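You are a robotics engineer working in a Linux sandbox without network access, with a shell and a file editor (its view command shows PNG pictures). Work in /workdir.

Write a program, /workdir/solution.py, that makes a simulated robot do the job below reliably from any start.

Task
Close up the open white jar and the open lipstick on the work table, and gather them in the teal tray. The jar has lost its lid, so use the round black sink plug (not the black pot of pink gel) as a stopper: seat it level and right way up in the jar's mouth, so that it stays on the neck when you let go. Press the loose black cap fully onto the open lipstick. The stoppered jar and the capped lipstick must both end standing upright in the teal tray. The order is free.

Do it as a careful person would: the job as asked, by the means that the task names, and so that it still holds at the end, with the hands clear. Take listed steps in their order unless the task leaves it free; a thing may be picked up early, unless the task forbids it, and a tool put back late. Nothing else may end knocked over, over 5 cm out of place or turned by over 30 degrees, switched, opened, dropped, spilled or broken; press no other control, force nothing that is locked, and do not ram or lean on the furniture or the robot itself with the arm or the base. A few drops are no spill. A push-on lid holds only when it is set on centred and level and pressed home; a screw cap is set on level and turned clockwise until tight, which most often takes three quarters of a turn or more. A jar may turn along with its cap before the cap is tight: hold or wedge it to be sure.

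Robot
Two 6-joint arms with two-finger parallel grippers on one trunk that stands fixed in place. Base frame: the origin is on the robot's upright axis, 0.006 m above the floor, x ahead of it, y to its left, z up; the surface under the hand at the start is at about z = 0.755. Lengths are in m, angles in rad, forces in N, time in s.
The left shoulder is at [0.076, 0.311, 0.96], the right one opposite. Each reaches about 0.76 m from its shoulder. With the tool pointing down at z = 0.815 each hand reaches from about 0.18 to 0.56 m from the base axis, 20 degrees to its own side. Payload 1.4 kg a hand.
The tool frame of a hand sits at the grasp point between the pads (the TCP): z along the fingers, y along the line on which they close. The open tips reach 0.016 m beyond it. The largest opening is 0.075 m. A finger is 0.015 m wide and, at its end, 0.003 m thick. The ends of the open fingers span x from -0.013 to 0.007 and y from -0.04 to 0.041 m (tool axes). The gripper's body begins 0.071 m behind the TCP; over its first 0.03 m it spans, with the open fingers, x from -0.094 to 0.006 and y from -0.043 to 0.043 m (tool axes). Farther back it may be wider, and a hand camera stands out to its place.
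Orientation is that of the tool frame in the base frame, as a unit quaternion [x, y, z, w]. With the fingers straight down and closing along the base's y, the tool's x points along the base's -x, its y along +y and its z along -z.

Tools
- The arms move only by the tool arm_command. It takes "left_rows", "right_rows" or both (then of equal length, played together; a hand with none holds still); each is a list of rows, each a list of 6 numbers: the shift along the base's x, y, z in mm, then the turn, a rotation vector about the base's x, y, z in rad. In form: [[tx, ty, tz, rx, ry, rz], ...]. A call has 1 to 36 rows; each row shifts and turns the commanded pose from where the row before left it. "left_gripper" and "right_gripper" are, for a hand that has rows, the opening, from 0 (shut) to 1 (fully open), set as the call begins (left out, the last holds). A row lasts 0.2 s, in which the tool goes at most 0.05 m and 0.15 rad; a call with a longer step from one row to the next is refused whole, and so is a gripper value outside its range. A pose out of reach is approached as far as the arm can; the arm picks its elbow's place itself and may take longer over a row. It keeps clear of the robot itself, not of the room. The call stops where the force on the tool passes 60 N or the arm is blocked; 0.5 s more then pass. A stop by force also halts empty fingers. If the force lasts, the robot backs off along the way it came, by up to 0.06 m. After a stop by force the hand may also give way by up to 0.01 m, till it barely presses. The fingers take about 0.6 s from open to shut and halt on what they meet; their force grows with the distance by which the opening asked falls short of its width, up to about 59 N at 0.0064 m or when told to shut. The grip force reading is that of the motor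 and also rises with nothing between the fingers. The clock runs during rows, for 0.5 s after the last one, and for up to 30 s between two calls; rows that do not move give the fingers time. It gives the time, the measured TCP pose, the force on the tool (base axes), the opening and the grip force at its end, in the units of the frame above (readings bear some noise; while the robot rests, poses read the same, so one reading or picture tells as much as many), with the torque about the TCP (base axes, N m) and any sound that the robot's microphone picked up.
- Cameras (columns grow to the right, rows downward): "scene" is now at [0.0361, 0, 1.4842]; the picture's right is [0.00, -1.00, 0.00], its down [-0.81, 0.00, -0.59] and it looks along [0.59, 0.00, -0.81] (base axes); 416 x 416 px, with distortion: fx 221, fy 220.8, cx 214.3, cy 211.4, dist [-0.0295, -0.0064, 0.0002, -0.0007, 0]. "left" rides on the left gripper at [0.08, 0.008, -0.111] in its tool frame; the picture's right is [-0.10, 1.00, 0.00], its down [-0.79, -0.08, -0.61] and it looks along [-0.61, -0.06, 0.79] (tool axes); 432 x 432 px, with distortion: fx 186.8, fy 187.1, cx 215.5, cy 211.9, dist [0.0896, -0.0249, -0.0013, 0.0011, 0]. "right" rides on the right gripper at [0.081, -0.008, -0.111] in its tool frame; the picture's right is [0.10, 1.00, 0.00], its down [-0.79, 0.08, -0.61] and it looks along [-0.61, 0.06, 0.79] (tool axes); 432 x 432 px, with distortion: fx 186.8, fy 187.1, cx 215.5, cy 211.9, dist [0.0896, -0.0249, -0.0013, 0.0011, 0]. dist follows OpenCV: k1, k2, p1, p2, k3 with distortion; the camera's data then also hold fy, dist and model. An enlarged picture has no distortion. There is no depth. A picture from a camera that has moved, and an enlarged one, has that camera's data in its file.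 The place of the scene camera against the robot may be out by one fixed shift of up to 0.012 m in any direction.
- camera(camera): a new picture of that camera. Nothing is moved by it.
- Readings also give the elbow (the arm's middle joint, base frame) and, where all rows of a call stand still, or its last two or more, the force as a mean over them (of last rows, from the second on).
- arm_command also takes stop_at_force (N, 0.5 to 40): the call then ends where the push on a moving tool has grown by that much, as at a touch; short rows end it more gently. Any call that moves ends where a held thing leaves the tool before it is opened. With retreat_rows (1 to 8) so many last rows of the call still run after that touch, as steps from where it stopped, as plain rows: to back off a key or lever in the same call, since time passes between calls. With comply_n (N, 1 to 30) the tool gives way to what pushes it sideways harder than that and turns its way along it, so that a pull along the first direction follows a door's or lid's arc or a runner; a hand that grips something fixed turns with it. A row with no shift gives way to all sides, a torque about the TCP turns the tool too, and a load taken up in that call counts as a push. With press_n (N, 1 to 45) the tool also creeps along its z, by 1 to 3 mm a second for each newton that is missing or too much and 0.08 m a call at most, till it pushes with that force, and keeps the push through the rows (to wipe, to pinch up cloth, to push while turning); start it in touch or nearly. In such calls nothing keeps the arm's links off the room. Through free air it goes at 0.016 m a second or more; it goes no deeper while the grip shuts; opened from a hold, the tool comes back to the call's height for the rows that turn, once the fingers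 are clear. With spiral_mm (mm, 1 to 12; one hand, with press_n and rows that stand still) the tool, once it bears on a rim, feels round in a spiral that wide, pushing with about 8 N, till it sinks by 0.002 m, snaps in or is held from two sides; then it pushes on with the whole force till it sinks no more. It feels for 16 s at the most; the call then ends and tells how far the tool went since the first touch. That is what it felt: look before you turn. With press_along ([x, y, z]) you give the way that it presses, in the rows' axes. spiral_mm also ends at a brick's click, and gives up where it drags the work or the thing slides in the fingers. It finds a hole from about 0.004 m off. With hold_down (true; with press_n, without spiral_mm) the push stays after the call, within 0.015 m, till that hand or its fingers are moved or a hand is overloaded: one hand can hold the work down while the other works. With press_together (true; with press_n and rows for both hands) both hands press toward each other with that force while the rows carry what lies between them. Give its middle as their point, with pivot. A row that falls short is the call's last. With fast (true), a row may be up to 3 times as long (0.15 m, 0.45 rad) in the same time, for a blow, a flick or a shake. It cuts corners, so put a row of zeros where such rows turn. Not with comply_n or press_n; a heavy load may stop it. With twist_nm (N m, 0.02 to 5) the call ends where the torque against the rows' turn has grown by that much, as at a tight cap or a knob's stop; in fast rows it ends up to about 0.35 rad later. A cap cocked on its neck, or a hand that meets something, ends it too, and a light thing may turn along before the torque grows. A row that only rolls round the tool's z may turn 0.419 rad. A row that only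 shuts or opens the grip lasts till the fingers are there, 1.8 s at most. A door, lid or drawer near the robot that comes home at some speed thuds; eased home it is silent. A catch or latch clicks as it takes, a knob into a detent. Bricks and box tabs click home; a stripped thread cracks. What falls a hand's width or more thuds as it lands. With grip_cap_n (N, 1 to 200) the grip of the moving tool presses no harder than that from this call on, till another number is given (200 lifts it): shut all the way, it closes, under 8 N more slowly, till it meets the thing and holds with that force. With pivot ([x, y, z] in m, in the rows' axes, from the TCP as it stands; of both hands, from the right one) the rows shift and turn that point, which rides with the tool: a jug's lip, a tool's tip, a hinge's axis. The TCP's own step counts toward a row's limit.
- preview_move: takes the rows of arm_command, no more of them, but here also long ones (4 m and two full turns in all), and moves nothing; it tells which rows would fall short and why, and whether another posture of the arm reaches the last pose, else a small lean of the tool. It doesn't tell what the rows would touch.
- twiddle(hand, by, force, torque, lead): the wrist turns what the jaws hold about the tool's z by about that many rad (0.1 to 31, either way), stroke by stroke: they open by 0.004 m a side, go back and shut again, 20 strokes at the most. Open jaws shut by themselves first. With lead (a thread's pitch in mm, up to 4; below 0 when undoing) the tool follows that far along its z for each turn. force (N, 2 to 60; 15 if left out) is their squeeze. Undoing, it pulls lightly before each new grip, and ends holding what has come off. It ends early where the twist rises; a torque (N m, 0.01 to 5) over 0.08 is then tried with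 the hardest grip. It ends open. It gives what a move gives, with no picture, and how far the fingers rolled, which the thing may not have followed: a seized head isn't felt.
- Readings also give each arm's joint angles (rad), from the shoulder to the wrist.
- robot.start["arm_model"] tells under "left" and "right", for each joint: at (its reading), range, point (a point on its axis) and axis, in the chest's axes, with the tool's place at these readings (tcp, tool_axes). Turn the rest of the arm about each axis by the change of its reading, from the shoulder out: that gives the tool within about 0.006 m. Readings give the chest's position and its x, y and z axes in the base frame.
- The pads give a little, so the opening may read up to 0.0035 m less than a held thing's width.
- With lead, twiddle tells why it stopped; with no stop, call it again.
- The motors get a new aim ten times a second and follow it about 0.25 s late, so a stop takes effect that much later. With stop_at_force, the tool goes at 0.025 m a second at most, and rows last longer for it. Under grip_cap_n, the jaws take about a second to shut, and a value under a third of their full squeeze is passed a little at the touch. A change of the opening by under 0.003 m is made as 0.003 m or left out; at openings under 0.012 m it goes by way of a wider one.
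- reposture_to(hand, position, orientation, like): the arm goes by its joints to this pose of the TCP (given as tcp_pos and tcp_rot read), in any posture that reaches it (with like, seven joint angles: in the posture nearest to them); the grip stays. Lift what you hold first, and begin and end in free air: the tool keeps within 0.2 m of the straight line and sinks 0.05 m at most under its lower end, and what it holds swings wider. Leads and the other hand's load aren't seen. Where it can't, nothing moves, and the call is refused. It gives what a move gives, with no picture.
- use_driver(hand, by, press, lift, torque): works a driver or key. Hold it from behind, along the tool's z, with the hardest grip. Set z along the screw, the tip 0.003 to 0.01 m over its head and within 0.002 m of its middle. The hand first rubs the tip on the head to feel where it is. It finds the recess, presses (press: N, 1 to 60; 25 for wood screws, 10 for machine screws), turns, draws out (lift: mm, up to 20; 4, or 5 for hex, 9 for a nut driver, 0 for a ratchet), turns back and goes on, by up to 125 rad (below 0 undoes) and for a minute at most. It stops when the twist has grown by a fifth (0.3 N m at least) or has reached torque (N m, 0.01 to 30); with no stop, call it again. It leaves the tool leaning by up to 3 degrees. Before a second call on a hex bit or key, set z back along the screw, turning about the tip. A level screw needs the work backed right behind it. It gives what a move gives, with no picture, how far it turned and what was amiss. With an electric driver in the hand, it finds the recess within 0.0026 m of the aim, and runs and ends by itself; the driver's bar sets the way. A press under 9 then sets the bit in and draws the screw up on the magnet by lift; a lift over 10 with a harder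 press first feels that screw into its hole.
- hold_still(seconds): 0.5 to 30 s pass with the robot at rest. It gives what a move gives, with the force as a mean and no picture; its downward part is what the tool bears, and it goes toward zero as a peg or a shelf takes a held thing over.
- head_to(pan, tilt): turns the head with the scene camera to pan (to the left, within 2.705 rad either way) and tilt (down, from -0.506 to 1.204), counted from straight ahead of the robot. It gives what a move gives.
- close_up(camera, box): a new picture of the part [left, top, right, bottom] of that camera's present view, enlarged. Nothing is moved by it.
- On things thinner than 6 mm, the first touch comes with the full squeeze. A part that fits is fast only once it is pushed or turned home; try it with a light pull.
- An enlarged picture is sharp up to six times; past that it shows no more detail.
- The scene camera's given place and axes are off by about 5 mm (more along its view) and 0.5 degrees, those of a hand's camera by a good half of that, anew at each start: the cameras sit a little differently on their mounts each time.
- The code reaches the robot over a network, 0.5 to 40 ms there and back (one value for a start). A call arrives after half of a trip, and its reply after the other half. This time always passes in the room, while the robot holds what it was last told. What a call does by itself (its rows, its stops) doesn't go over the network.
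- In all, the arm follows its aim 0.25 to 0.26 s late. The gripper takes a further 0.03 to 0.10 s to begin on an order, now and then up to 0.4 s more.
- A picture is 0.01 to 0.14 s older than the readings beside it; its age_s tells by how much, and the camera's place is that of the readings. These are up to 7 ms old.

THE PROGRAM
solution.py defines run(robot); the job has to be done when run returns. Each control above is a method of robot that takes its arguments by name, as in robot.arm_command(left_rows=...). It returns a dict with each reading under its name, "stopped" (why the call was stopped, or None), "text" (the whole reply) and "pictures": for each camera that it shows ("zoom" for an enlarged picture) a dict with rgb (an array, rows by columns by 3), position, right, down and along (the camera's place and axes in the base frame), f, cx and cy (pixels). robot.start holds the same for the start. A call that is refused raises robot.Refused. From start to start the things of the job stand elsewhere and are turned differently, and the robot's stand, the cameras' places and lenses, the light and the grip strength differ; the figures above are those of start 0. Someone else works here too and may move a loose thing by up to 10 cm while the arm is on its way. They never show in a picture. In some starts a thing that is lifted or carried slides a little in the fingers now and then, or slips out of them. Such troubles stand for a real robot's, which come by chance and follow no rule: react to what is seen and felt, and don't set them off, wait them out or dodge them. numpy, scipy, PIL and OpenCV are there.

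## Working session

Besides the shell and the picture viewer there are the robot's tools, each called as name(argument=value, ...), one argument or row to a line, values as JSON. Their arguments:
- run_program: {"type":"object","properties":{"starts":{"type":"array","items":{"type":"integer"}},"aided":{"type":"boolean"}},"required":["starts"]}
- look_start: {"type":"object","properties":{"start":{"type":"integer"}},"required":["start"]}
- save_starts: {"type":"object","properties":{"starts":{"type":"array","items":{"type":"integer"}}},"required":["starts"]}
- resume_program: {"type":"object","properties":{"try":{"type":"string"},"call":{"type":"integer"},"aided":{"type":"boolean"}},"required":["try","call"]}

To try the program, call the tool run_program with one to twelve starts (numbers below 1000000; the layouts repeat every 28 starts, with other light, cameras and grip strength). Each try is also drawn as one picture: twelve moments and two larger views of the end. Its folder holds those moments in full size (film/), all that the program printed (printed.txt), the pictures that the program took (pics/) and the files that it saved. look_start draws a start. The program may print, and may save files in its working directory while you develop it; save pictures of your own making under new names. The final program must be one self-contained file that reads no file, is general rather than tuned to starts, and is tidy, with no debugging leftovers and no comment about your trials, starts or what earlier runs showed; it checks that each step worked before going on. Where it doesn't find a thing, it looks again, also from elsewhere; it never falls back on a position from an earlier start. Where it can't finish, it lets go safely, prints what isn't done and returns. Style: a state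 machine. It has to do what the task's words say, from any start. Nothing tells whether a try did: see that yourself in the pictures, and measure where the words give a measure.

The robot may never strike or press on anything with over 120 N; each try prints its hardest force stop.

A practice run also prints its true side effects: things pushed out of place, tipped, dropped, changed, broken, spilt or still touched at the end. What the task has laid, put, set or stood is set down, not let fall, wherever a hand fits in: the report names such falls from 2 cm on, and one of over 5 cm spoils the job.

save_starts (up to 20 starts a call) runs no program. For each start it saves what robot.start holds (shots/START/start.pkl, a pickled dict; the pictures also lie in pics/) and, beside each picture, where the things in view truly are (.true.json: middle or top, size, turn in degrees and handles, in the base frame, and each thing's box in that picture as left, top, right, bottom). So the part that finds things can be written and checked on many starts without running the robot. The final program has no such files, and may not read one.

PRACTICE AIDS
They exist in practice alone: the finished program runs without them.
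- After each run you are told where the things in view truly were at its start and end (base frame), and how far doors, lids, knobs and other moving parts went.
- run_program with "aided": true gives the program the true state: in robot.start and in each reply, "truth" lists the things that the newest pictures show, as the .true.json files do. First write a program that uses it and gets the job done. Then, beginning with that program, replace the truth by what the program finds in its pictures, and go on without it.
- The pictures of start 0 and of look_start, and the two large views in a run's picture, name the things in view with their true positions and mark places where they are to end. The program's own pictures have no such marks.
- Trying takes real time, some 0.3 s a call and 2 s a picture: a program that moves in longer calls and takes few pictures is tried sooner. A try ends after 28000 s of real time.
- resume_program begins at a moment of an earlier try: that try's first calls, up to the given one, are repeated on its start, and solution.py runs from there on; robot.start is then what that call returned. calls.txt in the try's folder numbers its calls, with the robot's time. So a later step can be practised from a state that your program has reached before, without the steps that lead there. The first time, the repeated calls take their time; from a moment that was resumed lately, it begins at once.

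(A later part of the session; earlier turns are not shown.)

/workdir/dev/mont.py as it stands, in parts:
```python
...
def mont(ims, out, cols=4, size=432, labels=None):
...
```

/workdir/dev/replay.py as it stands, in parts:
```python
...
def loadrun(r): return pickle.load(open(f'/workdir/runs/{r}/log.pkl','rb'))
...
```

```bash
cd /workdir && cat dev/p6_job.py; cat dev/dbg.py
```

```text
# ------------------------------------------------------------------------------------ planning

class Errand:
    """One thing to be taken and put onto another: by which arm, gripped how, and where it ends."""

    def __init__(self, table, shape, onto, spot):
        self.shape, self.onto = shape, onto
        self.opening = shape.grip_width + 26 * MM
        thing, base = table.things[shape], table.things[onto].pose
        places = [Pose(spot, turn(UP * yaw)) for yaw in np.arange(0, 360, 90 if onto is LIPSTICK else 15) * DEG]
        choices = []
        for grasp in self.grasps(thing):
            hold = thing.pose.inverse() @ grasp
            first = self.crowding(table, grasp, [shape])
            for place in places:
                end = base @ place @ hold
                strains = {arm: self.strain(arm, grasp) + self.strain(arm, end) for arm in table.arms}
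                if min(strains.values()) < 8:
                    crowding = first + self.crowding(table, end, [shape, onto])
                    choices += [(strain + crowding, arm, hold, place) for arm, strain in strains.items()]
        for _, self.arm, self.hold, self.place in sorted(choices, key=lambda choice: choice[0])[:600]:
            ends = thing.pose @ self.hold, base @ self.place @ self.hold
            if self.arm.reaches(*(end.at_height(table.CRUISE) for end in ends), *ends):
                return
        raise Setback(f"no arm can take the {shape.name} to the {onto.name}")

    @staticmethod
    def grasps(thing):
        pinch = thing.pose.apply(UP * thing.shape.grip_height)
        headings = thing.pose.yaw + np.arange(0, 359 * DEG, thing.shape.period or 15 * DEG)
        for heading, lean in itertools.product(headings, np.array([8, 15, 22, 29, 36, 43, 50]) * DEG):
            rotation = attitude(heading, lean)
            yield Pose(pinch - rotation @ Arm.PAD, rotation)

    @staticmethod
    def strain(arm, pose):
        """How awkward a pose is for an arm."""
        distance = norm((pose.p - arm.pivots[0])[:2])
        easy = attitude(arm.heading_to(pose.p), np.interp(distance, [0.46, 0.64], [22, 46]) * DEG)
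        off = turn_vector(pose.R @ easy.T)
        return off[2] ** 2 + 4 * (pose.R[2, 0] - easy[2, 0]) ** 2 + 8 * max(0.0, distance - 0.42)

    def crowding(self, table, pose, ignore):
        return 3 * max(0.0, 1 - table.clearance(pose, self.opening, ignore) / (22 * MM)) ** 2


# ------------------------------------------------------------------------------------- the job

class Job:
    """The state machine. Each state is a method that returns the next state, or raises Setback."""

    SETBACKS = 3
    ERRANDS = 7

    def __init__(self, robot):
        self.robot = robot
        self.arms = [Arm(robot, "left"), Arm(robot, "right")]
        self.table = Table(robot, self.arms)
        self.capped = False
        self.errand = None
        self.errands = self.setbacks = 0

    def run(self):
        state = self.prepare
        while state:
            try:
                state = state()
            except (Setback, self.robot.Refused) as setback:
                print(f"{state.__name__}: {setback}")
                self.setbacks += 1
                state = self.recover if self.setbacks < self.SETBACKS else None

    @property
    def arm(self):
        return self.errand.arm

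    @property
    def target(self):
        """The tool's pose that puts the held thing in its place."""
        place = self.table.things[self.errand.onto].pose @ self.errand.place
        return place @ self.arm.held.pose.inverse()

    # ---- states

    def prepare(self):
        self.park()
        self.table.aim_head()
        return self.survey

    def survey(self):
        self.park()
        self.table.take_stock([TRAY, JAR, PLUG] + ([CAPPED] if self.capped else [LIPSTICK, CAP]))
        return self.choose

    def choose(self):
        table = self.table
        if not self.capped:
            task = CAP, LIPSTICK, UP * SHOULDER
        elif not table.in_tray(JAR):
            task = JAR, TRAY, self.spot_in_tray(JAR)
        elif not table.stoppered():
            task = PLUG, JAR, UP * JAR.height
        elif not table.in_tray(CAPPED):
            task = CAPPED, TRAY, self.spot_in_tray(CAPPED)
        else:
            return self.report
        self.errands += 1
        if self.errands > self.ERRANDS:
            return self.report
        self.errand = Errand(table, *task)
        return self.approach

    def approach(self):
        arm, table, shape = self.arm, self.table, self.errand.shape
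        grasp = table.things[shape].pose @ self.errand.hold
        arm.grip(self.errand.opening)
        arm.move(grasp.at_height(max(table.CRUISE, grasp.p[2] + 55 * MM)))
        if not arm.calibrated:
            table.calibrate(arm)
        arm.move(grasp.raised(55 * MM))
        table.sight(arm, shape, 35 * MM, tilt=4)
        arm.move(grasp.raised(32 * MM), within=4 * MM)
        table.sight(arm, shape, 10 * MM, tilt=2)
        arm.move(grasp.raised(3 * MM), 12 * MM, within=4 * MM)
        for _ in range(4):
            table.sight(arm, shape, 8 * MM)
            if norm(grasp.p - arm.pose.p) < 2 * MM:
                break
            arm.move(grasp, within=1.5 * MM)
        if norm(grasp.p - arm.pose.p) > 4 * MM:
            raise Setback(f"cannot get the fingers around the {shape.name}")
        return self.take

    def take(self):
        arm, shape = self.arm, self.errand.shape
        arm.grip(0, 6)
        arm.grip(0, 55 if shape is CAP else 30)
        if abs(arm.width - shape.grip_width) > 6 * MM:
            raise Setback(f"the fingers missed the {shape.name}")
        self.origin = self.table.things.pop(shape).pose
        arm.held = Body(shape, arm.pose.inverse() @ self.origin)
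        self.table.sight_load(arm)
        return self.carry

    def carry(self):
        arm, table, onto = self.arm, self.table, self.errand.onto
        start, end = arm.pose, self.target
        above = table.things[onto].points[:, 2].max() + 18 * MM - (end @ arm.held.pose).p[2] + end.p[2]
        way = [start.stepped(start.step_to(end) * share) for share in np.linspace(0.1, 1, 20)]
        for height in above + np.arange(0, 110, 10) * MM:
            if min(table.clearance(pose.at_height(height), arm.width, [onto], arm.held) for pose in way) > 14 * MM:
                break
        arm.move(start.at_height(height), 20 * MM, within=6 * MM)
        arm.move(end.at_height(height), 20 * MM)
        table.sight_load(arm)
        table.sight(arm, onto, 20 * MM, tilt=2)
        arm.move(self.target.at_height(above), 15 * MM, within=4 * MM)
        return self.thread_cap if onto is LIPSTICK else self.set_down

    def thread_cap(self):
        """Lower the cap over the bullet and the sleeve, watched by both hands' cameras."""
        arm, table = self.arm, self.table
        helper = self.post_helper()
        stand = lipstick = table.things[LIPSTICK].pose
        height, excess = np.inf, 0.0
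        for attempt in range(50):
            free = height > LIPSTICK.height + 4 * MM
            lipstick = table.sight_pair(arm, helper, lipstick, free)
            cap = arm.load
            height = lipstick.inverse().apply(cap.p)[2]
            miss = (lipstick.apply(UP * height) - cap.p)[:2]
            if height < SLEEVE_TOP - 3 * MM:
                return self.press_cap
            tolerance = (0.6 + 0.03 * attempt) * MM
            floor = LIPSTICK.height + 5 * MM if norm(miss) > 3 * MM else SLEEVE_TOP + 3 * MM if norm(miss) > tolerance else 0
            down = np.clip(height - floor, 0, np.clip(height - SLEEVE_TOP, 3 * MM, 6 * MM)) * (excess < 6 * MM or free)
            aside = 0.8 * miss
            if excess > 4 * MM and height < SLEEVE_TOP + 2 * MM:
                aside = miss / norm(miss) * 1.5 * MM
            goal = Pose(cap.p + np.r_[aside, -down], (stand @ self.errand.place).R if free else cap.R)
            before = arm.pose
            arm.move(goal @ arm.held.pose.inverse())
            excess = 0.0 if free else max(0.0, excess + down - (before.p[2] - arm.pose.p[2]))
            note('thread', height * 1000, miss * 1000, 'tilt', lipstick.tilt / DEG, cap.tilt / DEG, 'down', down * 1000, 'ex', excess * 1000)
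            if lipstick.tilt > 9 * DEG:
                break
        raise Setback("the cap does not go over the sleeve")

    def press_cap(self):
        arm, table = self.arm, self.table
        excess = arm.touch_down(self.target)
        force = 0
        while "snap" not in arm.heard and force < 42:
            arm.push(3)
            force += 3
        arm.push(3)
        arm.push(-force - 3)
        arm.step(np.r_[UP * excess, 0, 0, 0])
        self.capped = True
        table.things[CAPPED] = Body(CAPPED, arm.load.levelled().at_height(table.things.pop(LIPSTICK).pose.p[2]))
        return self.let_go

    def set_down(self):
        arm, table, shape, onto = self.arm, self.table, self.errand.shape, self.errand.onto
        for tolerance in np.array([1.5, 2, 3] if onto is JAR else [8, 10]) * MM:
            for height in (12 * MM, 5 * MM):
                table.sight_load(arm)
                table.sight(arm, onto, 8 * MM, tilt=1)
                arm.move(self.target.raised(height), 12 * MM, within=3 * MM)
            table.sight(arm, onto, 8 * MM)
            arm.step(np.r_[UP * arm.touch_down(self.target), 0, 0, 0])
            table.sight_load(arm)
            table.sight(arm, onto, 8 * MM)
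            note('rest', (self.target.p - arm.pose.p) * 1000, arm.load.tilt / DEG)
            place = table.things[onto].pose @ self.errand.place
            if norm((place.p - arm.load.p)[:2]) < tolerance and arm.load.tilt < 5 * DEG:
                table.things[shape] = Body(shape, arm.load.levelled().at_height(place.p[2]))
                return self.let_go
            arm.move(arm.pose.raised(18 * MM), 12 * MM, within=5 * MM)
        raise Setback(f"cannot seat the {shape.name} on the {onto.name}")

    def let_go(self):
        arm = self.arm
        arm.held = None
        arm.grip(arm.width + 5 * MM)
        arm.grip(self.errand.opening)
        arm.move(arm.pose.raised(45 * MM), 12 * MM)
        return self.survey

    def recover(self):
        if self.errand and self.arm.held:
            return None
        return self.let_go if self.errand else self.prepare

    def report(self):
        print("done")

    # ---- helpers

    def park(self):
        for arm in self.arms:
            if not arm.parked:
                if arm.pose.p[2] < self.table.CRUISE:
                    arm.move(arm.pose.at_height(self.table.CRUISE + 10 * MM))
                arm.move(Pose([0.22, 0.47 * arm.sign, 1.0], attitude(0, 0)), 45 * MM)
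                arm.parked = True

    def post_helper(self):
        """Bring the free hand to where its camera sees the lipstick from the side."""
        helper = next(arm for arm in self.arms if arm is not self.arm)
        lipstick = self.table.things[LIPSTICK].pose.at_height(self.table.CRUISE)
        side = self.arm.pose.R[:, 1] * self.arm.sign
        heading = self.arm.sign * np.clip(self.arm.sign * np.arctan2(side[1], side[0]), 20 * DEG, 95 * DEG)
        for distance in np.arange(0.16, 0.5, 0.02):
            post = Pose(lipstick.p - turn(UP * heading)[:, 0] * distance, attitude(heading, 35 * DEG))
            if helper.reaches(post):
                break
        helper.grip(Arm.OPENING)
        helper.move(post, 40 * MM)
        self.table.sight(helper, LIPSTICK, 50 * MM, tilt=4)
        return helper

    def spot_in_tray(self, shape):
        """The jar takes the end of the tray nearer to it, unless the lipstick is there; the lipstick the other."""
        things = self.table.things
        along = {other: things[TRAY].pose.inverse().apply(things[other].middle)[0] for other in (JAR, CAPPED)}
        if shape is JAR:
            end = -along[CAPPED] if self.table.in_tray(CAPPED) else along[JAR] - along[CAPPED]
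            return np.r_[np.copysign(26 * MM, end), 0, TRAY_FLOOR]
        return np.r_[np.copysign(40 * MM, -along[JAR]), 0, TRAY_FLOOR]


def run(robot):
    Job(robot).run()


# ---- development only
import pickle, time, traceback
np.set_printoptions(precision=1, suppress=True, linewidth=200)
_S = dict(truth={}, n=0, t=0, log=[])
_NAMES = {'lipstick': 'lip', 'lipstick cap': 'cap', 'plug': 'plug', 'nail remover jar': 'jar', 'sorting tray': 'tray'}
_OUT = []
def note(*a):
    _OUT.append('%3d ' % _S['n'] + ' '.join('%.2f' % x if isinstance(x, float) else str(x) for x in a))
_print = print
def print(*a): note('PRINT', *a); _print('[%d]' % _S['n'], *a)
class _Spy:
    def __init__(s, r): s.r = r; s.start = r.start; s.Refused = r.Refused
    def __getattr__(s, name):
        def call(**kw):
            r = getattr(s.r, name)(**kw); _S['n'] += 1; _S['t'] = r.get('time_s', _S['t']); ch = []
            for t in r.get('truth', []):
                n = _NAMES.get(t['name'])
                if n:
                    v = (*np.round(np.array(t['centre'])*1000).astype(int).tolist(), int(t['yaw']), t['tilt'])
                    if _S['truth'].get(n) != v: ch.append('%s %d %d %d y%d t%d' % (n, *v))
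                    _S['truth'][n] = v
            if ch: note('   true', ' | '.join(ch))
            if r.get('heard') or r.get('stopped'): note('   HEARD', r.get('heard'), 'STOP', r.get('stopped'), r.get('left_gripper_width'), r.get('right_gripper_width'))
            return r
        return call
_fit = fit
def fit(views, bodies, reach=2.5*MM):
    pack = lambda p: (p.p.copy(), p.R.copy())
    e = dict(n=_S['n'], reach=reach, views=[(v.id, pack(v.pose), pack(v.mount), v.doubt) for v in views], truth=dict(_S['truth']),
             bodies=[(b.shape.name, pack(b.pose), b.doubt, abs(b.shape.points[0, 1])*2) for b in bodies])
    r = _fit(views, bodies, reach); e['out'] = [(pack(b.pose), b.match, b.support) for b in bodies]; _S['log'].append(e)
    _S['last'] = ' '.join('%s m%.2f s%.2f' % (b.shape.name[:6], b.match, b.support) for b in bodies if b.doubt is not None)
    return r
def _wrap(cls, name, after):
    f = getattr(cls, name)
    def g(self, *a, **k):
        pre = [(x.error.copy(), x.held and x.held.pose) for x in a if isinstance(x, Arm)]
        try: r = f(self, *a, **k)
        except Setback: note(name, 'FAILED', _S.get('last')); raise
        after(self, r, pre, *a); return r
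    g.__name__ = name; setattr(cls, name, g)
_U = np.repeat([1000, 1/DEG], 3)
def _z(s, r, pre, *a): r.id = _S['n']; _S.setdefault('pics', {})[r.id] = dict(jpg=cv2.imencode('.png', r.rgb.astype(np.uint8))[1], f=r.f, cx=r.centre[0], cy=r.centre[1], tone=s.tone, cam=a[0])
_wrap(Table, 'zoom', _z)
_wrap(Table, 'sight', lambda s, r, pre, arm, *a: note('sight', arm.side, _S['last'], 'err', arm.error*_U, 'd', (arm.error-pre[0][0])*_U))
_wrap(Table, 'sight_load', lambda s, r, pre, arm: note('load', _S['last'], 'w', arm.width*1000, 'd', pre[0][1].step_to(arm.held.pose)*_U, 'tilt', arm.load.tilt/DEG))
_wrap(Table, 'sight_pair', lambda s, r, pre, arm, *a: note('pair', _S['last'], 'd', pre[0][1].step_to(arm.held.pose)*_U))
_wrap(Table, 'calibrate', lambda s, r, pre, arm: note('calib', _S['last'], arm.mount.p*1000))
_wrap(Table, 'confirm', lambda s, r, pre, *a: note('confirm', _S['last'], r and (r.pose.p*1000, round(r.pose.yaw/DEG), round(r.pose.tilt/DEG))))
def _e(s, r, pre, table, *a):
    o = [(round(np.arctan2(-p.R[0, 1], p.R[1, 1])/DEG), round(-np.arcsin(p.R[2, 0])/DEG), round(table.clearance(p, s.opening, [s.shape, s.onto][:i+1])*1000)) for i, p in enumerate((table.things[s.shape].pose @ s.hold, table.things[s.onto].pose @ s.place @ s.hold))]
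    note('ERRAND', s.shape.name, s.arm.side, o)
_wrap(Errand, '__init__', _e)
for _n in ('survey', 'approach', 'take', 'carry', 'thread_cap', 'press_cap', 'set_down', 'let_go', 'recover'):
    _wrap(Job, _n, lambda s, r, pre, _n=_n: note('==', _n, 'over', _S['t']))
def run(robot):
    try: Job(_Spy(robot)).run()
    except Exception: print(traceback.format_exc()[-700:])
    _print('cpu %.0f' % time.process_time(), _S['truth'])
    open('notes.txt', 'w').write('\n'.join(_OUT)+'\n'); pickle.dump((_S['log'], _S.get('pics')), open('log.pkl', 'wb'))
```

```bash
cd /workdir; cat dev/replay.py dev/ed.py n.sh build.sh dev/mont.py; ls runs | tail -20
```

```text
"""python3 dev/replay.py RUN call call ...  -> /tmp/m.png with the (last) fit made at each call, redone with the present code"""
import sys; sys.path.insert(0,'/workdir/dev')
from ds import *
cv2.setNumThreads(1)
SHN={s.name:s for s in (CAP,LIPSTICK,CAPPED,PLUG,JAR,TRAY)}
def loadrun(r): return pickle.load(open(f'/workdir/runs/{r}/log.pkl','rb'))
def mkview(P,i,pose,mount,doubt):
    p=dict(P[i]); p['rgb']=cv2.imdecode(p['jpg'],1); return View(p,Pose(*pose),Pose(*mount),doubt,p['tone'])
def rebuild(e,P):
    return [mkview(P,*v) for v in e['views']],[Body(SHN.get(n) or fingers(w),Pose(*p),d) for n,p,d,w in e['bodies']]
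if __name__=='__main__':
    ims=[];lab=[]
    for a in sys.argv[1:]:
        if 'start' in a: L,P=loadrun(a); continue
        e=[e for e in L if e['n']==int(a)][-1]; V,B=rebuild(e,P); tr=fit(V,B,e['reach'])
        for v in V: ims.append(overlay(v,tr,False,1)); lab.append(a)
    mont(ims,'/tmp/m.png',min(4,len(ims)),400,lab)
def sub(f, a, b):
    import glob
    f = glob.glob('/workdir/dev/%s*.py' % f)[0]; s = open(f).read()
    assert s.count(a) == 1, (f, s.count(a), a[:60]); open(f, 'w').write(s.replace(a, b))
def block(f, a, z, b):
    """replace from a up to (not including) z"""
    import glob
    f = glob.glob('/workdir/dev/%s*.py' % f)[0]; s = open(f).read()
    assert s.count(a) == 1, (f, s.count(a), a[:60]); i = s.index(a); j = s.index(z, i+1) if z else len(s)
    open(f, 'w').write(s[:i]+b+s[j:])
#!/bin/sh
# n.sh RUN from to [grep pattern]
awk -v a=$2 -v b=$3 '$1>=a && $1<=b' /workdir/runs/$1/notes.txt | grep -E "${4:-.}" | sed 's/  */ /g; s/\[ /[/g; s/array//' | cut -c1-150
#!/bin/sh
cd /workdir; if [ "$1" = final ]; then cat dev/p[1-9]_*.py > solution.py; else cat dev/p[1-9]_*.py dev/dbg.py > solution.py; fi; python3 -c "import solution"
import sys, cv2, numpy as np, os
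def mont(ims, out, cols=4, size=432, labels=None):
    L=[]
    for i,im in enumerate(ims):
        if im.ndim==2: im=cv2.cvtColor(im,cv2.COLOR_GRAY2BGR)
        s=size/max(im.shape[:2])
        im=cv2.resize(im,None,fx=s,fy=s,interpolation=cv2.INTER_CUBIC if s>1 else cv2.INTER_AREA)
        c=np.zeros((size,size,3),np.uint8); c[:im.shape[0],:im.shape[1]]=im[:size,:size]
        if labels: cv2.putText(c,str(labels[i]),(3,14),0,0.5,(0,0,0),3); cv2.putText(c,str(labels[i]),(3,14),0,0.5,(0,255,255),1)
        L.append(c)
    while len(L)%cols: L.append(np.zeros_like(L[0]))
    cv2.imwrite(out,np.vstack([np.hstack(L[i:i+cols]) for i in range(0,len(L),cols)]))
if __name__=='__main__':
    out,cols,size=sys.argv[1],int(sys.argv[2]),int(sys.argv[3]); fs=sys.argv[4:]
    mont([cv2.imread(f) for f in fs],out,cols,size,[f.replace('runs/','').replace('pics/','').replace('.png','') for f in fs])
009_start8
010_start0
011_start0
011_start3
012_start0
013_start0
013_start1
013_start10
013_start2
013_start4
013_start6
014_start0
015_start1
015_start2
015_start3
015_start4
015_start5
015_start6
015_start7
015_start8
```

```bash
cd /workdir && export OMP_NUM_THREADS=1 && cat dev/ds.py && python3 dev/replay.py 015_start3 303 015_start8 315 015_start7 220 226
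```

```text
import sys,glob,pickle,time
sys.path.insert(0,'/workdir/dev')
from mont import mont
for f in sorted(glob.glob('/workdir/dev/p[0-9]_*.py')): exec(compile(open(f).read(),f,'exec'))
np.set_printoptions(precision=2,suppress=True,linewidth=200)
SH={'lipstick':LIPSTICK,'lipstick cap':CAP,'plug':PLUG,'nail remover jar':JAR,'sorting tray':TRAY}
def campose(p): return Pose(p['position'],Rotation.from_matrix(np.c_[p['right'],p['down'],p['along']]).as_matrix())
def tpose(t): return Pose([*t['centre'][:2],t['foot_top_z'][0]],turn(UP*t['yaw']*DEG))
def overlay(view,traced,crop=True,k=2):
    im=cv2.resize(view.rgb.astype(np.uint8)[...,::-1].copy(),None,fx=k,fy=k,interpolation=cv2.INTER_CUBIC); P=[]
    for (v,b),e in traced.items():
        if v is not view or not len(e.local): continue
        g,t=e.misses(1.5); px=(view.project(b.pose.apply(e.local))+0.5)*k-0.5; P.append(px)
        for p,gg,tt in zip(px,g,t): cv2.circle(im,tuple(np.round(p*8).astype(int)),8,(0,255,0) if abs(gg)<1 and tt>.15 else (255,0,255),-1,cv2.LINE_AA,3)
    if crop and P:
        P=np.vstack(P); c=(P.min(0)+P.max(0))/2; h=np.ptp(P,axis=0).max()/2+15
        im=cv2.getRectSubPix(im,(int(2*h),int(2*h)),tuple(np.round(c)))
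    return im
STARTS=(1,2,3,4,5,7,8,11,12,17,21,27)
def load(s): return pickle.load(open(f'/workdir/runs/009_start{s}/log.pkl','rb'))
def handfit(s,n,shape=None):
    T,L=load(s); tab=table_tone([r for t,r in L if t=='survey'][1]['pictures']['zoom']['rgb'])
    r=[r for t,r in L if t=='hand '+n]
    if not r: return None
    r=r[0]; h=r['hand']; pic=r['pictures']['zoom']; tcp=Pose(r['state'][h+'_tcp_pos'],Rotation.from_quat(r['state'][h+'_tcp_rot']).as_matrix())
    v=View(pic,tcp,tcp.inverse()@campose(pic),slack(0,0,4,0),tab)
    b=Body(shape or SH[n],tpose(T[n]),slack(10,10,0,10))
    m,sh=slide(v,b,150); z=v.camera.inverse().apply(b.middle)[2]
    b.pose=b.pose.shifted(v.camera.p+v.ray(v.project(b.middle)+sh)*z-b.middle)
    tr=fit([v],[b]); return v,b,tr,tcp,T[n],m
```

View /tmp/m.png

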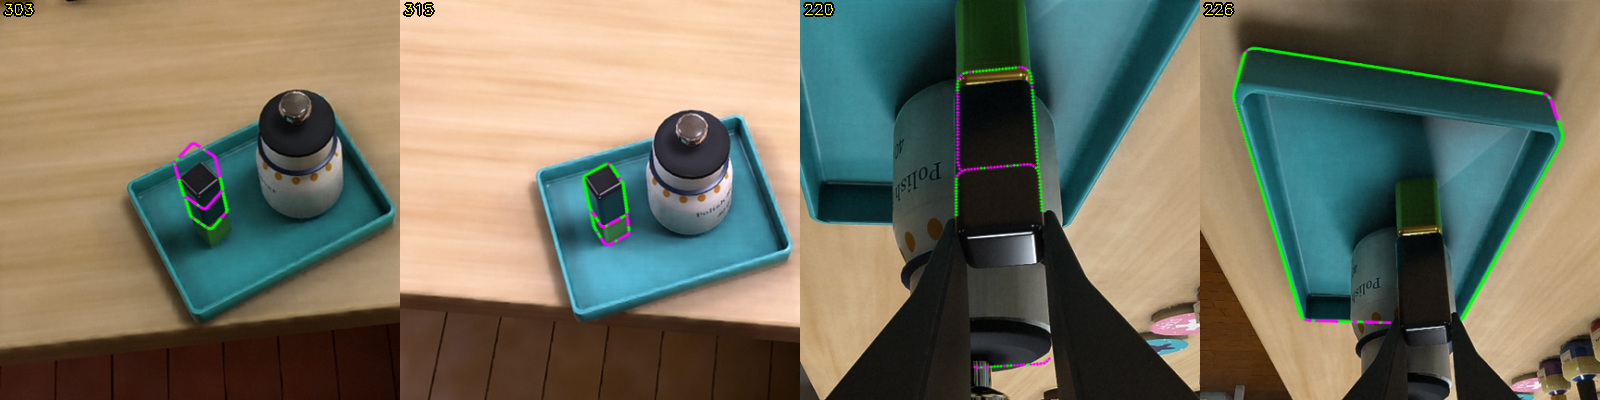

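```bash
cd /workdir && ./n.sh 015_start7 190 250
```

```text
191 confirm tray m0.93 s0.80 (([393.3, 24.1, 760. ]), 95, 0)
192 confirm jar m0.70 s0.84 (([400.8, 3. , 763.5]), 5, 0)
193 confirm plug m0.79 s0.93 (([399.1, 1.2, 843.9]), 20, 0)
194 confirm capped m0.78 s0.91 (([398.7, 183.6, 760. ]), -35, 0)
194 == survey over 161.10
194 ERRAND capped lipstick left [(-35, 29, 67), (-70, 29, 20)]
198 sight left capped m0.89 s0.99 err [2.2 18.7 6.5 -0.5 -1.1 1.7] d [0.6 1. -0.4 -0.2 0.1 1.3]
200 sight left capped m0.89 s0.96 err [2.5 17.2 6.2 -0.4 -0.7 1.4] d [0.3 -1.4 -0.3 0.1 0.3 -0.3]
202 sight left capped m0.89 s0.98 err [3.1 18.5 6.4 -0.4 -0.7 1.6] d [0.6 1.2 0.2 0. 0.1 0.2]
204 sight left capped m0.89 s0.98 err [2.7 18.2 6.4 -0.4 -0.8 2. ] d [-0.5 -0.3 -0. -0.1 -0.1 0.3]
204 == approach over 170.80
205 true lip 394 165 790 y143 t1 | cap 394 165 809 y56 t1
207 load capped m0.91 s0.99 w 19.50 d [0.1 0.8 0. -1.5 0.7 0.5] tilt 1.68
207 == take over 174.20
208 true lip 389 167 794 y143 t1 | cap 389 167 813 y56 t1
209 true lip 393 165 804 y143 t1 | cap 393 165 823 y56 t1
210 true lip 389 47 810 y109 t2 | cap 389 48 829 y21 t2
211 load capped m0.18 s0.60 w 19.20 d [1.8 -1.1 1.1 0.8 1.1 -1.3] tilt 0.35
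212 sight left tray m0.92 s0.99 err [1.8 19.7 3.9 -0.9 -0.7 2. ] d [-0.8 1.6 -2.5 -0.4 0.1 0. ]
213 true lip 385 44 805 y107 t1 | cap 385 44 824 y20 t1
213 == carry over 180.30
214 load capped m0.25 s0.56 w 19.20 d [0.2 0.1 0.7 -0. 0.6 0.5] tilt 1.11
215 sight left tray m0.93 s0.93 err [1.9 19.4 3.8 -0.7 -0.8 2. ] d [0. -0.3 -0.2 0.2 -0.1 0. ]
216 true lip 391 39 794 y107 t3 | cap 390 40 813 y20 t3
217 true lip 391 39 794 y107 t4 | cap 391 40 813 y20 t4
218 true lip 392 38 794 y107 t4
219 true plug 397 -15 854 y36 t0 | cap 392 39 813 y20 t4
220 load capped m0.16 s0.61 w 19.20 d [-4.3 -0. -1.7 -0.1 -3.8 -0. ] tilt 5.61
221 true tray 390 6 767 y96 t0
221 sight left tray m0.89 s0.90 err [1.3 17.7 5.6 -1.1 -0.8 1.7] d [-0.6 -1.7 1.8 -0.4 -0. -0.2]
222 true lip 394 35 793 y108 t1 | cap 394 36 813 y21 t2
223 true lip 395 34 793 y108 t1 | cap 395 34 813 y21 t1 | tray 390 6 767 y95 t0
224 true lip 397 33 793 y108 t0 | jar 400 -15 801 y-87 t0 | plug 397 -16 854 y36 t0 | cap 397 33 813 y20 t0 | tray 391 6 767 y95 t0
225 true lip 398 32 793 y108 t0 | plug 398 -16 854 y36 t0 | cap 398 32 813 y20 t0
226 sight left tray m0.86 s0.90 err [3.5 15.2 14.3 -2. -1.8 2. ] d [2.2 -2.6 8.7 -0.9 -0.9 0.3]
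227 true lip 399 31 793 y107 t0 | cap 399 31 813 y20 t0
228 true lip 399 31 793 y107 t1 | cap 399 31 813 y20 t1 | tray 392 5 767 y95 t0
229 true lip 399 32 794 y107 t3 | jar 401 -15 801 y-87 t0 | cap 398 32 813 y19 t3
230 true lip 399 32 794 y106 t5 | cap 398 33 813 y19 t5
231 true lip 399 32 794 y106 t6 | cap 398 34 814 y19 t7
232 true lip 400 33 795 y105 t8 | plug 399 -16 854 y36 t0 | cap 397 35 814 y18 t8
233 true lip 400 34 795 y105 t9 | cap 397 35 814 y18 t9
234 true cap 398 36 814 y18 t10 | tray 392 6 767 y95 t0
235 true lip 401 34 795 y104 t10 | tray 393 6 767 y95 t0
236 true lip 401 35 795 y104 t11 | cap 398 37 814 y18 t11
237 true lip 401 35 795 y104 t12 | jar 402 -15 801 y-87 t0 | cap 398 37 814 y18 t12
238 true lip 401 35 795 y104 t13 | cap 398 38 814 y18 t13
239 true lip 401 36 795 y104 t13
240 true plug 399 -16 854 y35 t0 | cap 397 38 814 y18 t14
241 true lip 401 37 795 y104 t14 | cap 397 39 814 y19 t14
242 true lip 402 37 795 y104 t14 | cap 398 39 814 y19 t14
243 true plug 400 -16 854 y35 t0
244 true lip 402 37 795 y104 t15 | cap 398 39 814 y19 t15
245 true lip 403 37 795 y104 t15
246 true cap 398 39 814 y19 t16
247 true lip 403 37 795 y104 t16
248 true lip 403 37 795 y105 t16 | tray 394 6 767 y95 t0
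249 true lip 404 37 795 y105 t16 | cap 399 39 814 y19 t16
250 true cap 399 39 814 y19 t17
```

```bash
cd /workdir && for s in 1 2 4 5; do echo "-- $s"; ./n.sh 015_start$s 0 45 "sight|load|pair|ERRAND|PRINT" | head -12; done
```

```text
-- 1
 13 ERRAND lipstick cap left [(-6, 22, 69), (-52, 22, 51)]
 18 sight left lipsti m0.88 s0.88 err [-0.5 -1.5 5.1 2.6 -0.4 0.4] d [-0.5 -1.5 5.1 2.6 -0.4 0.4]
 20 sight left lipsti m0.84 s0.99 err [2.6 -3.8 4.4 3.2 3.7 0. ] d [3.1 -2.3 -0.7 0.6 4.1 -0.3]
 22 sight left lipsti m0.81 s0.68 err [1.9 -3.4 11.8 3.3 3.8 -0.9] d [-0.7 0.4 7.4 0.1 0.1 -0.9]
 24 sight left lipsti m0.77 s0.76 err [1.4 -3.5 10.3 3.3 4.1 -0.5] d [-0.6 -0.1 -1.5 -0. 0.3 0.4]
 29 sight left lipsti m0.79 s0.75 err [1.4 -3. 10. 3.4 4.2 -0.6] d [-0. 0.5 -0.3 0.1 0.1 -0.1]
 32 load lipsti m0.79 s0.67 w 19.20 d [-7.3 -0.8 5.4 -3.2 -5.5 -2.1] tilt 5.87
 36 load lipsti m0.64 s0.59 w 19.20 d [-2.8 0.5 0.5 -2.3 -5.9 0.6] tilt 6.75
 37 sight left open l m0.82 s0.99 err [1.5 -0.1 3.7 2.9 0.1 -1.2] d [0.1 3. -6.3 -0.4 -4.1 -0.7]
 41 sight right open l m0.83 s0.93 err [-1.2 -20.3 -5.5 -3.2 1.4 -0. ] d [-1.2 -20.3 -5.5 -3.2 1.4 -0. ]
 43 pair open l m0.78 s0.97 lipsti m0.67 s0.66 d [0.4 -0.1 -1.1 0.4 -1.3 0.4]
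-- 2
 13 ERRAND lipstick cap left [(7, 22, 27), (-20, 22, 57)]
 18 sight left lipsti m0.89 s0.93 err [0.2 1.2 19.3 -2.5 -5.4 0.1] d [0.2 1.2 19.3 -2.5 -5.4 0.1]
 21 sight left lipsti m0.87 s0.98 err [5.4 1.5 15.4 -3. -1.3 0.2] d [5.2 0.3 -3.9 -0.6 4.1 0. ]
 23 sight left lipsti m0.77 s0.94 err [4.3 1.2 16.4 -3.1 -1.1 0.3] d [-1.1 -0.3 1. -0. 0.3 0.2]
 26 sight left lipsti m0.80 s0.74 err [4.5 0.6 23.9 -3.1 -0.8 -2.3] d [0.2 -0.6 7.4 0. 0.3 -2.6]
 28 sight left lipsti m0.74 s0.76 err [4.3 1.1 23.2 -3.2 -0.8 -4.2] d [-0.2 0.5 -0.7 -0.1 0.1 -2. ]
 31 load lipsti m0.75 s0.80 w 19.20 d [-7.8 0.7 7. -3.1 -3.1 -1.9] tilt 3.82
 35 load lipsti m0.90 s0.78 w 19.20 d [-3.1 1.6 2.3 -1.5 -2.6 1.5] tilt 5.25
 36 sight left open l m0.79 s0.98 err [-1.8 1.7 18.5 -3.3 -4.5 0.1] d [-6.1 0.6 -4.7 -0.1 -3.7 4.3]
 40 sight right open l m0.85 s0.94 err [4. -4. 0.5 -0.4 -0.5 3. ] d [4. -4. 0.5 -0.4 -0.5 3. ]
 42 pair open l m0.79 s0.87 lipsti m0.79 s0.78 d [-0.2 -0.1 0.1 0.1 -0.8 0.1]
 45 pair open l m0.78 s0.87 lipsti m0.81 s0.74 d [0.1 -0. -0.5 -0.1 -1.1 0.2]
-- 4
 13 ERRAND lipstick cap left [(-5, 22, 69), (-19, 22, 50)]
 18 sight left lipsti m0.89 s0.92 err [-15.2 5.9 -2.2 2.4 2.5 -0.2] d [-15.2 5.9 -2.2 2.4 2.5 -0.2]
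 20 sight left lipsti m0.86 s0.99 err [-10.8 3.8 -3.6 3.1 6.9 -0.7] d [4.3 -2.2 -1.4 0.7 4.4 -0.5]
 22 sight left lipsti m0.83 s0.71 err [-11.6 3.6 1.6 3.3 6.9 -1.2] d [-0.8 -0.2 5.3 0.2 -0. -0.4]
 26 sight left lipsti m0.78 s0.75 err [-11.1 3.6 1.3 3.3 7. -1.5] d [0.5 0. -0.3 0. 0.1 -0.3]
 29 load lipsti m0.82 s0.74 w 19.20 d [-8.1 0.8 6.7 -2.6 -4.1 -2.4] tilt 4.39
 33 load lipsti m0.92 s0.62 w 19.00 d [-3.8 1.2 3.2 -1.4 -3. 0.7] tilt 3.83
 34 sight left open l m0.86 s0.88 err [-19.6 10.2 -1. 3.1 2.6 3.6] d [-8.5 6.6 -2.3 -0.3 -4.4 5. ]
 38 sight right open l m0.69 s0.83 err [-8.7 -11.3 -2.8 -0.5 -1.5 3. ] d [-8.7 -11.3 -2.8 -0.5 -1.5 3. ]
 40 pair open l m0.81 s0.89 lipsti m0.90 s0.72 d [-0.3 -0.1 0.3 0.8 -0.4 0.5]
 43 pair open l m0.85 s0.83 lipsti m0.92 s0.73 d [0. 0. -0.1 0.1 -0.3 0.4]
-- 5
 13 ERRAND lipstick cap left [(-5, 22, 30), (-10, 22, 99)]
 18 sight left lipsti m0.88 s0.87 err [-2.2 -6.5 -6.7 1. -1.2 0.4] d [-2.2 -6.5 -6.7 1. -1.2 0.4]
 20 sight left lipsti m0.89 s0.98 err [1.7 -8.5 -7.5 1.6 3.2 0.1] d [3.9 -2. -0.8 0.6 4.4 -0.3]
 22 sight left lipsti m0.85 s0.71 err [0.5 -8.1 -0. 1.7 3.4 0.1] d [-1.2 0.4 7.5 0.1 0.2 0. ]
 24 sight left lipsti m0.84 s0.75 err [0.8 -7.7 -1.3 1.7 3.3 0.6] d [0.3 0.3 -1.3 -0. -0.1 0.5]
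 27 load lipsti m0.90 s0.72 w 19.00 d [-8.7 0.3 8.3 -1.5 -2.1 -1.1] tilt 2.34
 31 load lipsti m0.90 s0.78 w 19.00 d [-3.4 0.7 2.4 -1.6 -3.5 -0.2] tilt 5.07
 32 sight left open l m0.84 s0.99 err [-3.5 -9.7 -6.4 0.6 0.2 0.7] d [-4.3 -2. -5.1 -1.1 -3.1 0. ]
 36 sight right open l m0.85 s0.99 err [2.9 -34.2 -21. -1. -0.3 3.2] d [2.9 -34.2 -21. -1. -0.3 3.2]
 38 pair open l m0.81 s0.93 lipsti m0.92 s0.77 d [-0.2 -0.1 0.5 0.1 -0.2 -0.2]
 41 pair open l m0.82 s0.95 lipsti m0.91 s0.85 d [-0. 0. -0. -0. -0.1 0. ]
 44 pair open l m0.82 s0.97 lipsti m0.92 s0.89 d [-0.2 0. -0. 0.3 -0.8 0.7]
```

```bash
cd /workdir && export OMP_NUM_THREADS=1 && cat > dev/raw.py <<'E'
"""python3 dev/raw.py RUN call ... -> /tmp/m.png raw pictures"""
import sys; sys.path.insert(0,'/workdir/dev')
from replay import *
ims=[];lab=[]
for a in sys.argv[1:]:
    if 'start' in a: L,P=loadrun(a); continue
    ims.append(cv2.imdecode(P[int(a)]['jpg'],1)[...,::-1]); lab.append(a)
mont(ims,'/tmp/m.png',min(4,len(ims)),400,lab)
E
python3 dev/raw.py 015_start1 18 20 22 32 36 42 43 015_start2 35
```

```text
(no output)
```

View /tmp/m.png

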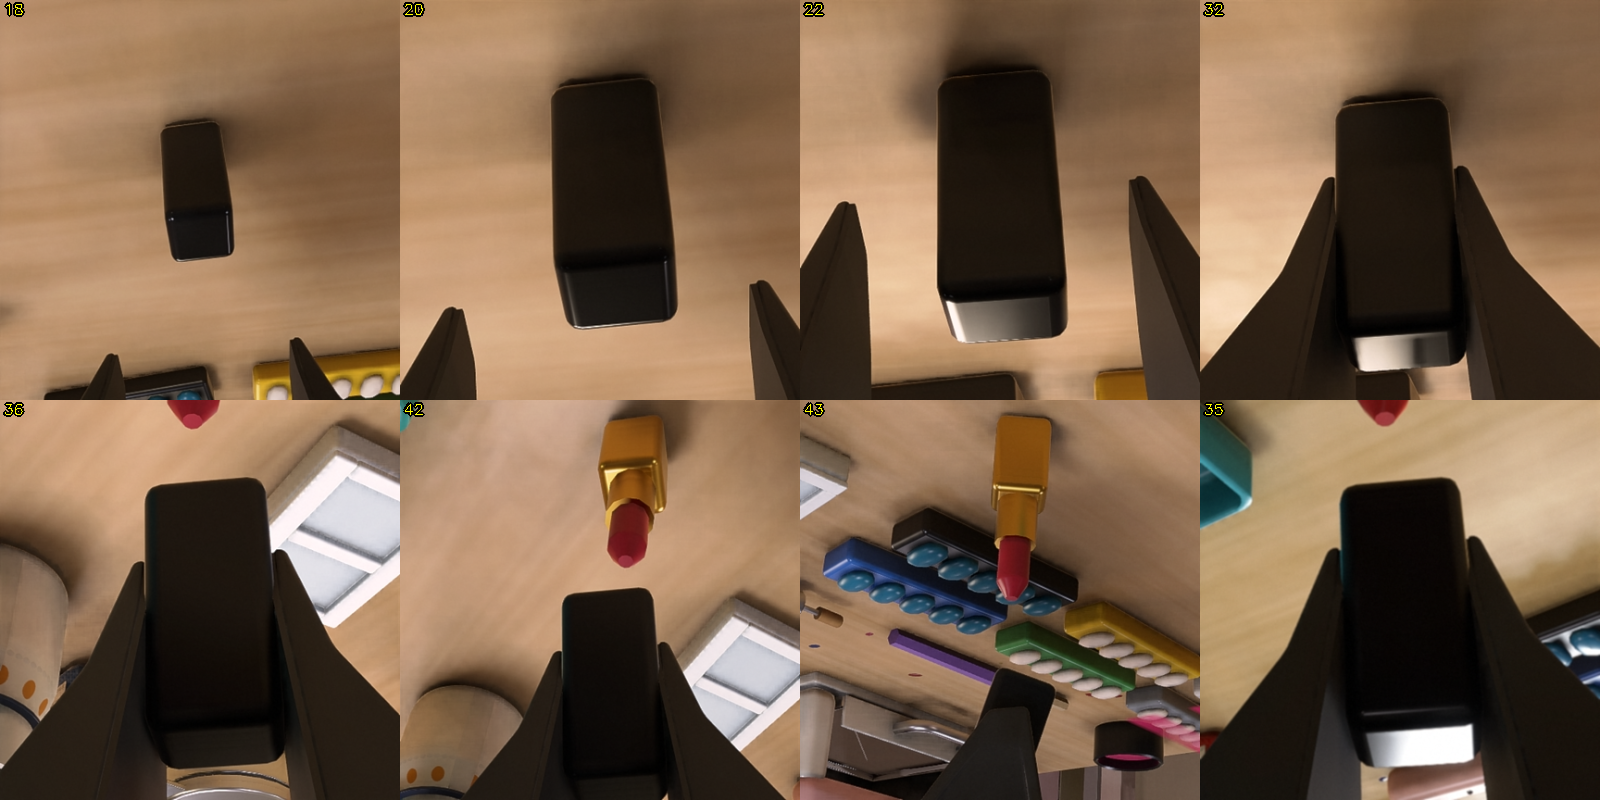

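```bash
cd /workdir && for s in 3 7 8 6; do echo "-- $s"; ./n.sh 015_start$s 30 130 "thread" | head -24 | cut -d' ' -f3- ; done
```

```text
-- 3
thread 89.68 [-6. 2.4] tilt 0.00 0.91 down 6.00 ex 0.00
thread 72.24 [5. -0.9] tilt 0.00 9.76 down 0.94 ex 0.00
thread 79.18 [1.3 -1.1] tilt 0.00 2.34 down 6.00 ex 0.00
thread 73.45 [0.8 -0. ] tilt 0.00 1.94 down 6.00 ex 0.00
thread 67.59 [1.6 -0.2] tilt 0.00 1.29 down 6.00 ex 0.00
thread 64.42 [-0.5 0.6] tilt 0.84 0.61 down 6.00 ex 1.80
thread 61.03 [-1. 0.5] tilt 0.10 0.35 down 6.00 ex 4.40
thread 57.70 [-1.3 0.5] tilt 0.18 0.42 down 6.00 ex 5.30
thread 52.91 [-0.1 0.4] tilt 0.41 0.43 down 6.00 ex 8.70
thread 50.40 [-0.7 0.3] tilt 0.08 0.69 down 0.00 ex 8.70
thread 50.44 [-0.7 0.4] tilt 0.26 0.64 down 0.00 ex 7.40
thread 49.06 [0.2 0. ] tilt 0.17 0.70 down 0.00 ex 7.40
thread 49.06 [0.2 0. ] tilt 0.20 0.77 down 0.00 ex 7.40
thread 49.09 [0.2 0. ] tilt 0.17 0.76 down 0.00 ex 7.40
thread 49.06 [0.2 0. ] tilt 0.19 0.79 down 0.00 ex 7.40
thread 49.07 [0.2 0. ] tilt 0.20 0.82 down 0.00 ex 7.40
thread 49.07 [0.2 0. ] tilt 0.20 0.85 down 0.00 ex 7.40
thread 49.06 [0.2 0. ] tilt 0.19 0.86 down 0.00 ex 7.40
49.06 [0.2 0. ] tilt 0.18 0.86 down 0.00 ex 7.40
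49.07 [0.2 0. ] tilt 0.19 0.84 down 0.00 ex 7.40
49.07 [0.2 0. ] tilt 0.19 0.84 down 0.00 ex 7.40
49.08 [0.2 0. ] tilt 0.20 0.83 down 0.00 ex 6.90
48.67 [0.4 0. ] tilt 0.27 0.80 down 0.00 ex 6.90
48.63 [0.4 0. ] tilt 0.29 0.82 down 0.00 ex 6.40
-- 7
thread 83.99 [1.1 0.6] tilt 0.00 0.34 down 6.00 ex 0.00
thread 80.51 [0.4 1.9] tilt 0.00 0.58 down 6.00 ex 0.00
thread 76.41 [-0.5 1. ] tilt 0.00 0.43 down 6.00 ex 0.00
thread 72.12 [-1.2 0. ] tilt 0.00 0.51 down 6.00 ex 0.00
thread 65.45 [1.1 0.1] tilt 0.00 0.51 down 6.00 ex 0.00
thread 59.62 [-0.4 1.1] tilt 0.18 0.18 down 6.00 ex 0.30
thread 54.61 [0.7 0.8] tilt 0.50 0.34 down 5.41 ex 0.61
thread 49.78 [-1.1 0.1] tilt 0.73 0.61 down 0.58 ex 0.00
thread 48.45 [-0.1 -0.3] tilt 0.86 0.83 down 3.00 ex 0.00
thread 45.53 [0.1 -0.5] tilt 0.74 0.81 down 3.00 ex 0.60
== thread_cap over 43.10
-- 8
thread 80.31 [0.6 5. ] tilt 0.00 2.70 down 6.00 ex 0.00
thread 63.10 [2.4 0.3] tilt 0.00 2.54 down 6.00 ex 0.00
thread 59.15 [-1.3 -1.6] tilt 0.32 0.51 down 6.00 ex 1.60
thread 55.28 [-1.1 -1.8] tilt 0.45 0.45 down 6.00 ex 3.60
thread 51.59 [-1.2 -1.6] tilt 0.40 0.89 down 2.39 ex 5.59
thread 51.08 [-2.1 -0.7] tilt 0.53 1.19 down 1.88 ex 3.26
thread 46.61 [0.9 -0.6] tilt 0.17 0.87 down 0.00 ex 3.36
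thread 46.82 [0.6 -0.4] tilt 0.33 0.94 down 3.00 ex 6.36
thread 46.70 [0.7 -0.1] tilt 0.50 0.90 down 0.00 ex 6.76
thread 47.24 [0.2 0.2] tilt 0.45 1.05 down 0.00 ex 7.56
thread 48.48 [-0.9 0.8] tilt 0.44 1.36 down 0.00 ex 7.56
thread 48.59 [-0.9 0.7] tilt 0.52 1.45 down 0.00 ex 7.56
thread 48.61 [-0.9 0.7] tilt 0.52 1.54 down 0.00 ex 7.46
thread 48.80 [-1.3 1. ] tilt 0.50 1.70 down 0.00 ex 6.36
thread 47.17 [-0.5 0.5] tilt 0.50 1.77 down 0.00 ex 6.26
thread 47.28 [-0.5 0.5] tilt 0.66 2.01 down 0.00 ex 5.96
thread 47.38 [-0.7 0.6] tilt 1.15 2.58 down 3.00 ex 8.96
thread 47.37 [-0.8 0.7] tilt 1.03 2.91 down 0.00 ex 8.86
thread 47.39 [-0.8 0.7] tilt 1.12 3.06 down 0.00 ex 5.26
thread 43.89 [1. -0.3] tilt 0.35 1.32 down 3.00 ex 7.86
== thread_cap over 50.50
-- 6
thread 81.17 [-2.3 5.1] tilt 0.00 2.36 down 6.00 ex 0.00
thread 69.55 [1.1 2.4] tilt 0.00 1.25 down 6.00 ex 0.00
thread 65.25 [-0.1 1.5] tilt 0.29 0.61 down 6.00 ex 1.10
thread 61.09 [1.2 0.5] tilt 0.29 0.73 down 6.00 ex 6.20
thread 60.53 [-2.9 0.6] tilt 0.17 1.65 down 0.00 ex 3.80
thread 57.89 [-0.3 -0.9] tilt 0.54 1.44 down 6.00 ex 6.40
thread 54.97 [-0.9 -0.5] tilt 0.55 1.89 down 0.00 ex 5.90
thread 54.26 [-0.4 -0.9] tilt 0.66 2.03 down 5.06 ex 7.76
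thread 51.53 [-1.7 -0.1] tilt 0.80 2.40 down 0.00 ex 6.46
thread 50.15 [-0.1 -1.2] tilt 1.01 2.39 down 0.00 ex 6.16
thread 50.18 [0. -1.1] tilt 1.36 2.61 down 0.00 ex 6.16
thread 50.22 [0.5 -0.4] tilt 1.49 2.81 down 0.00 ex 5.96
thread 49.99 [0.6 0.4] tilt 1.51 2.84 down 3.79 ex 7.45
thread 47.87 [-0.6 1.2] tilt 1.58 3.08 down 0.00 ex 7.55
thread 47.91 [-0.6 1.2] tilt 1.63 3.18 down 0.00 ex 7.45
thread 47.96 [-0.6 1.3] tilt 1.70 3.27 down 0.00 ex 7.45
thread 48.06 [-0.7 1.3] tilt 1.78 3.58 down 0.00 ex 7.55
thread 48.06 [-0.7 1.3] tilt 1.84 3.91 down 0.00 ex 7.65
48.16 [-0.7 1.3] tilt 1.79 4.09 down 0.00 ex 7.75
48.14 [-0.7 1.2] tilt 2.06 4.17 down 0.00 ex 7.65
48.18 [-0.8 1.1] tilt 2.53 4.66 down 0.00 ex 7.75
48.12 [-0.7 1.1] tilt 4.28 4.62 down 0.00 ex 7.55
47.22 [-0.8 0.9] tilt 5.86 4.16 down 0.00 ex 7.55
47.26 [-0.6 0.8] tilt 7.70 4.32 down 0.00 ex 7.45
```

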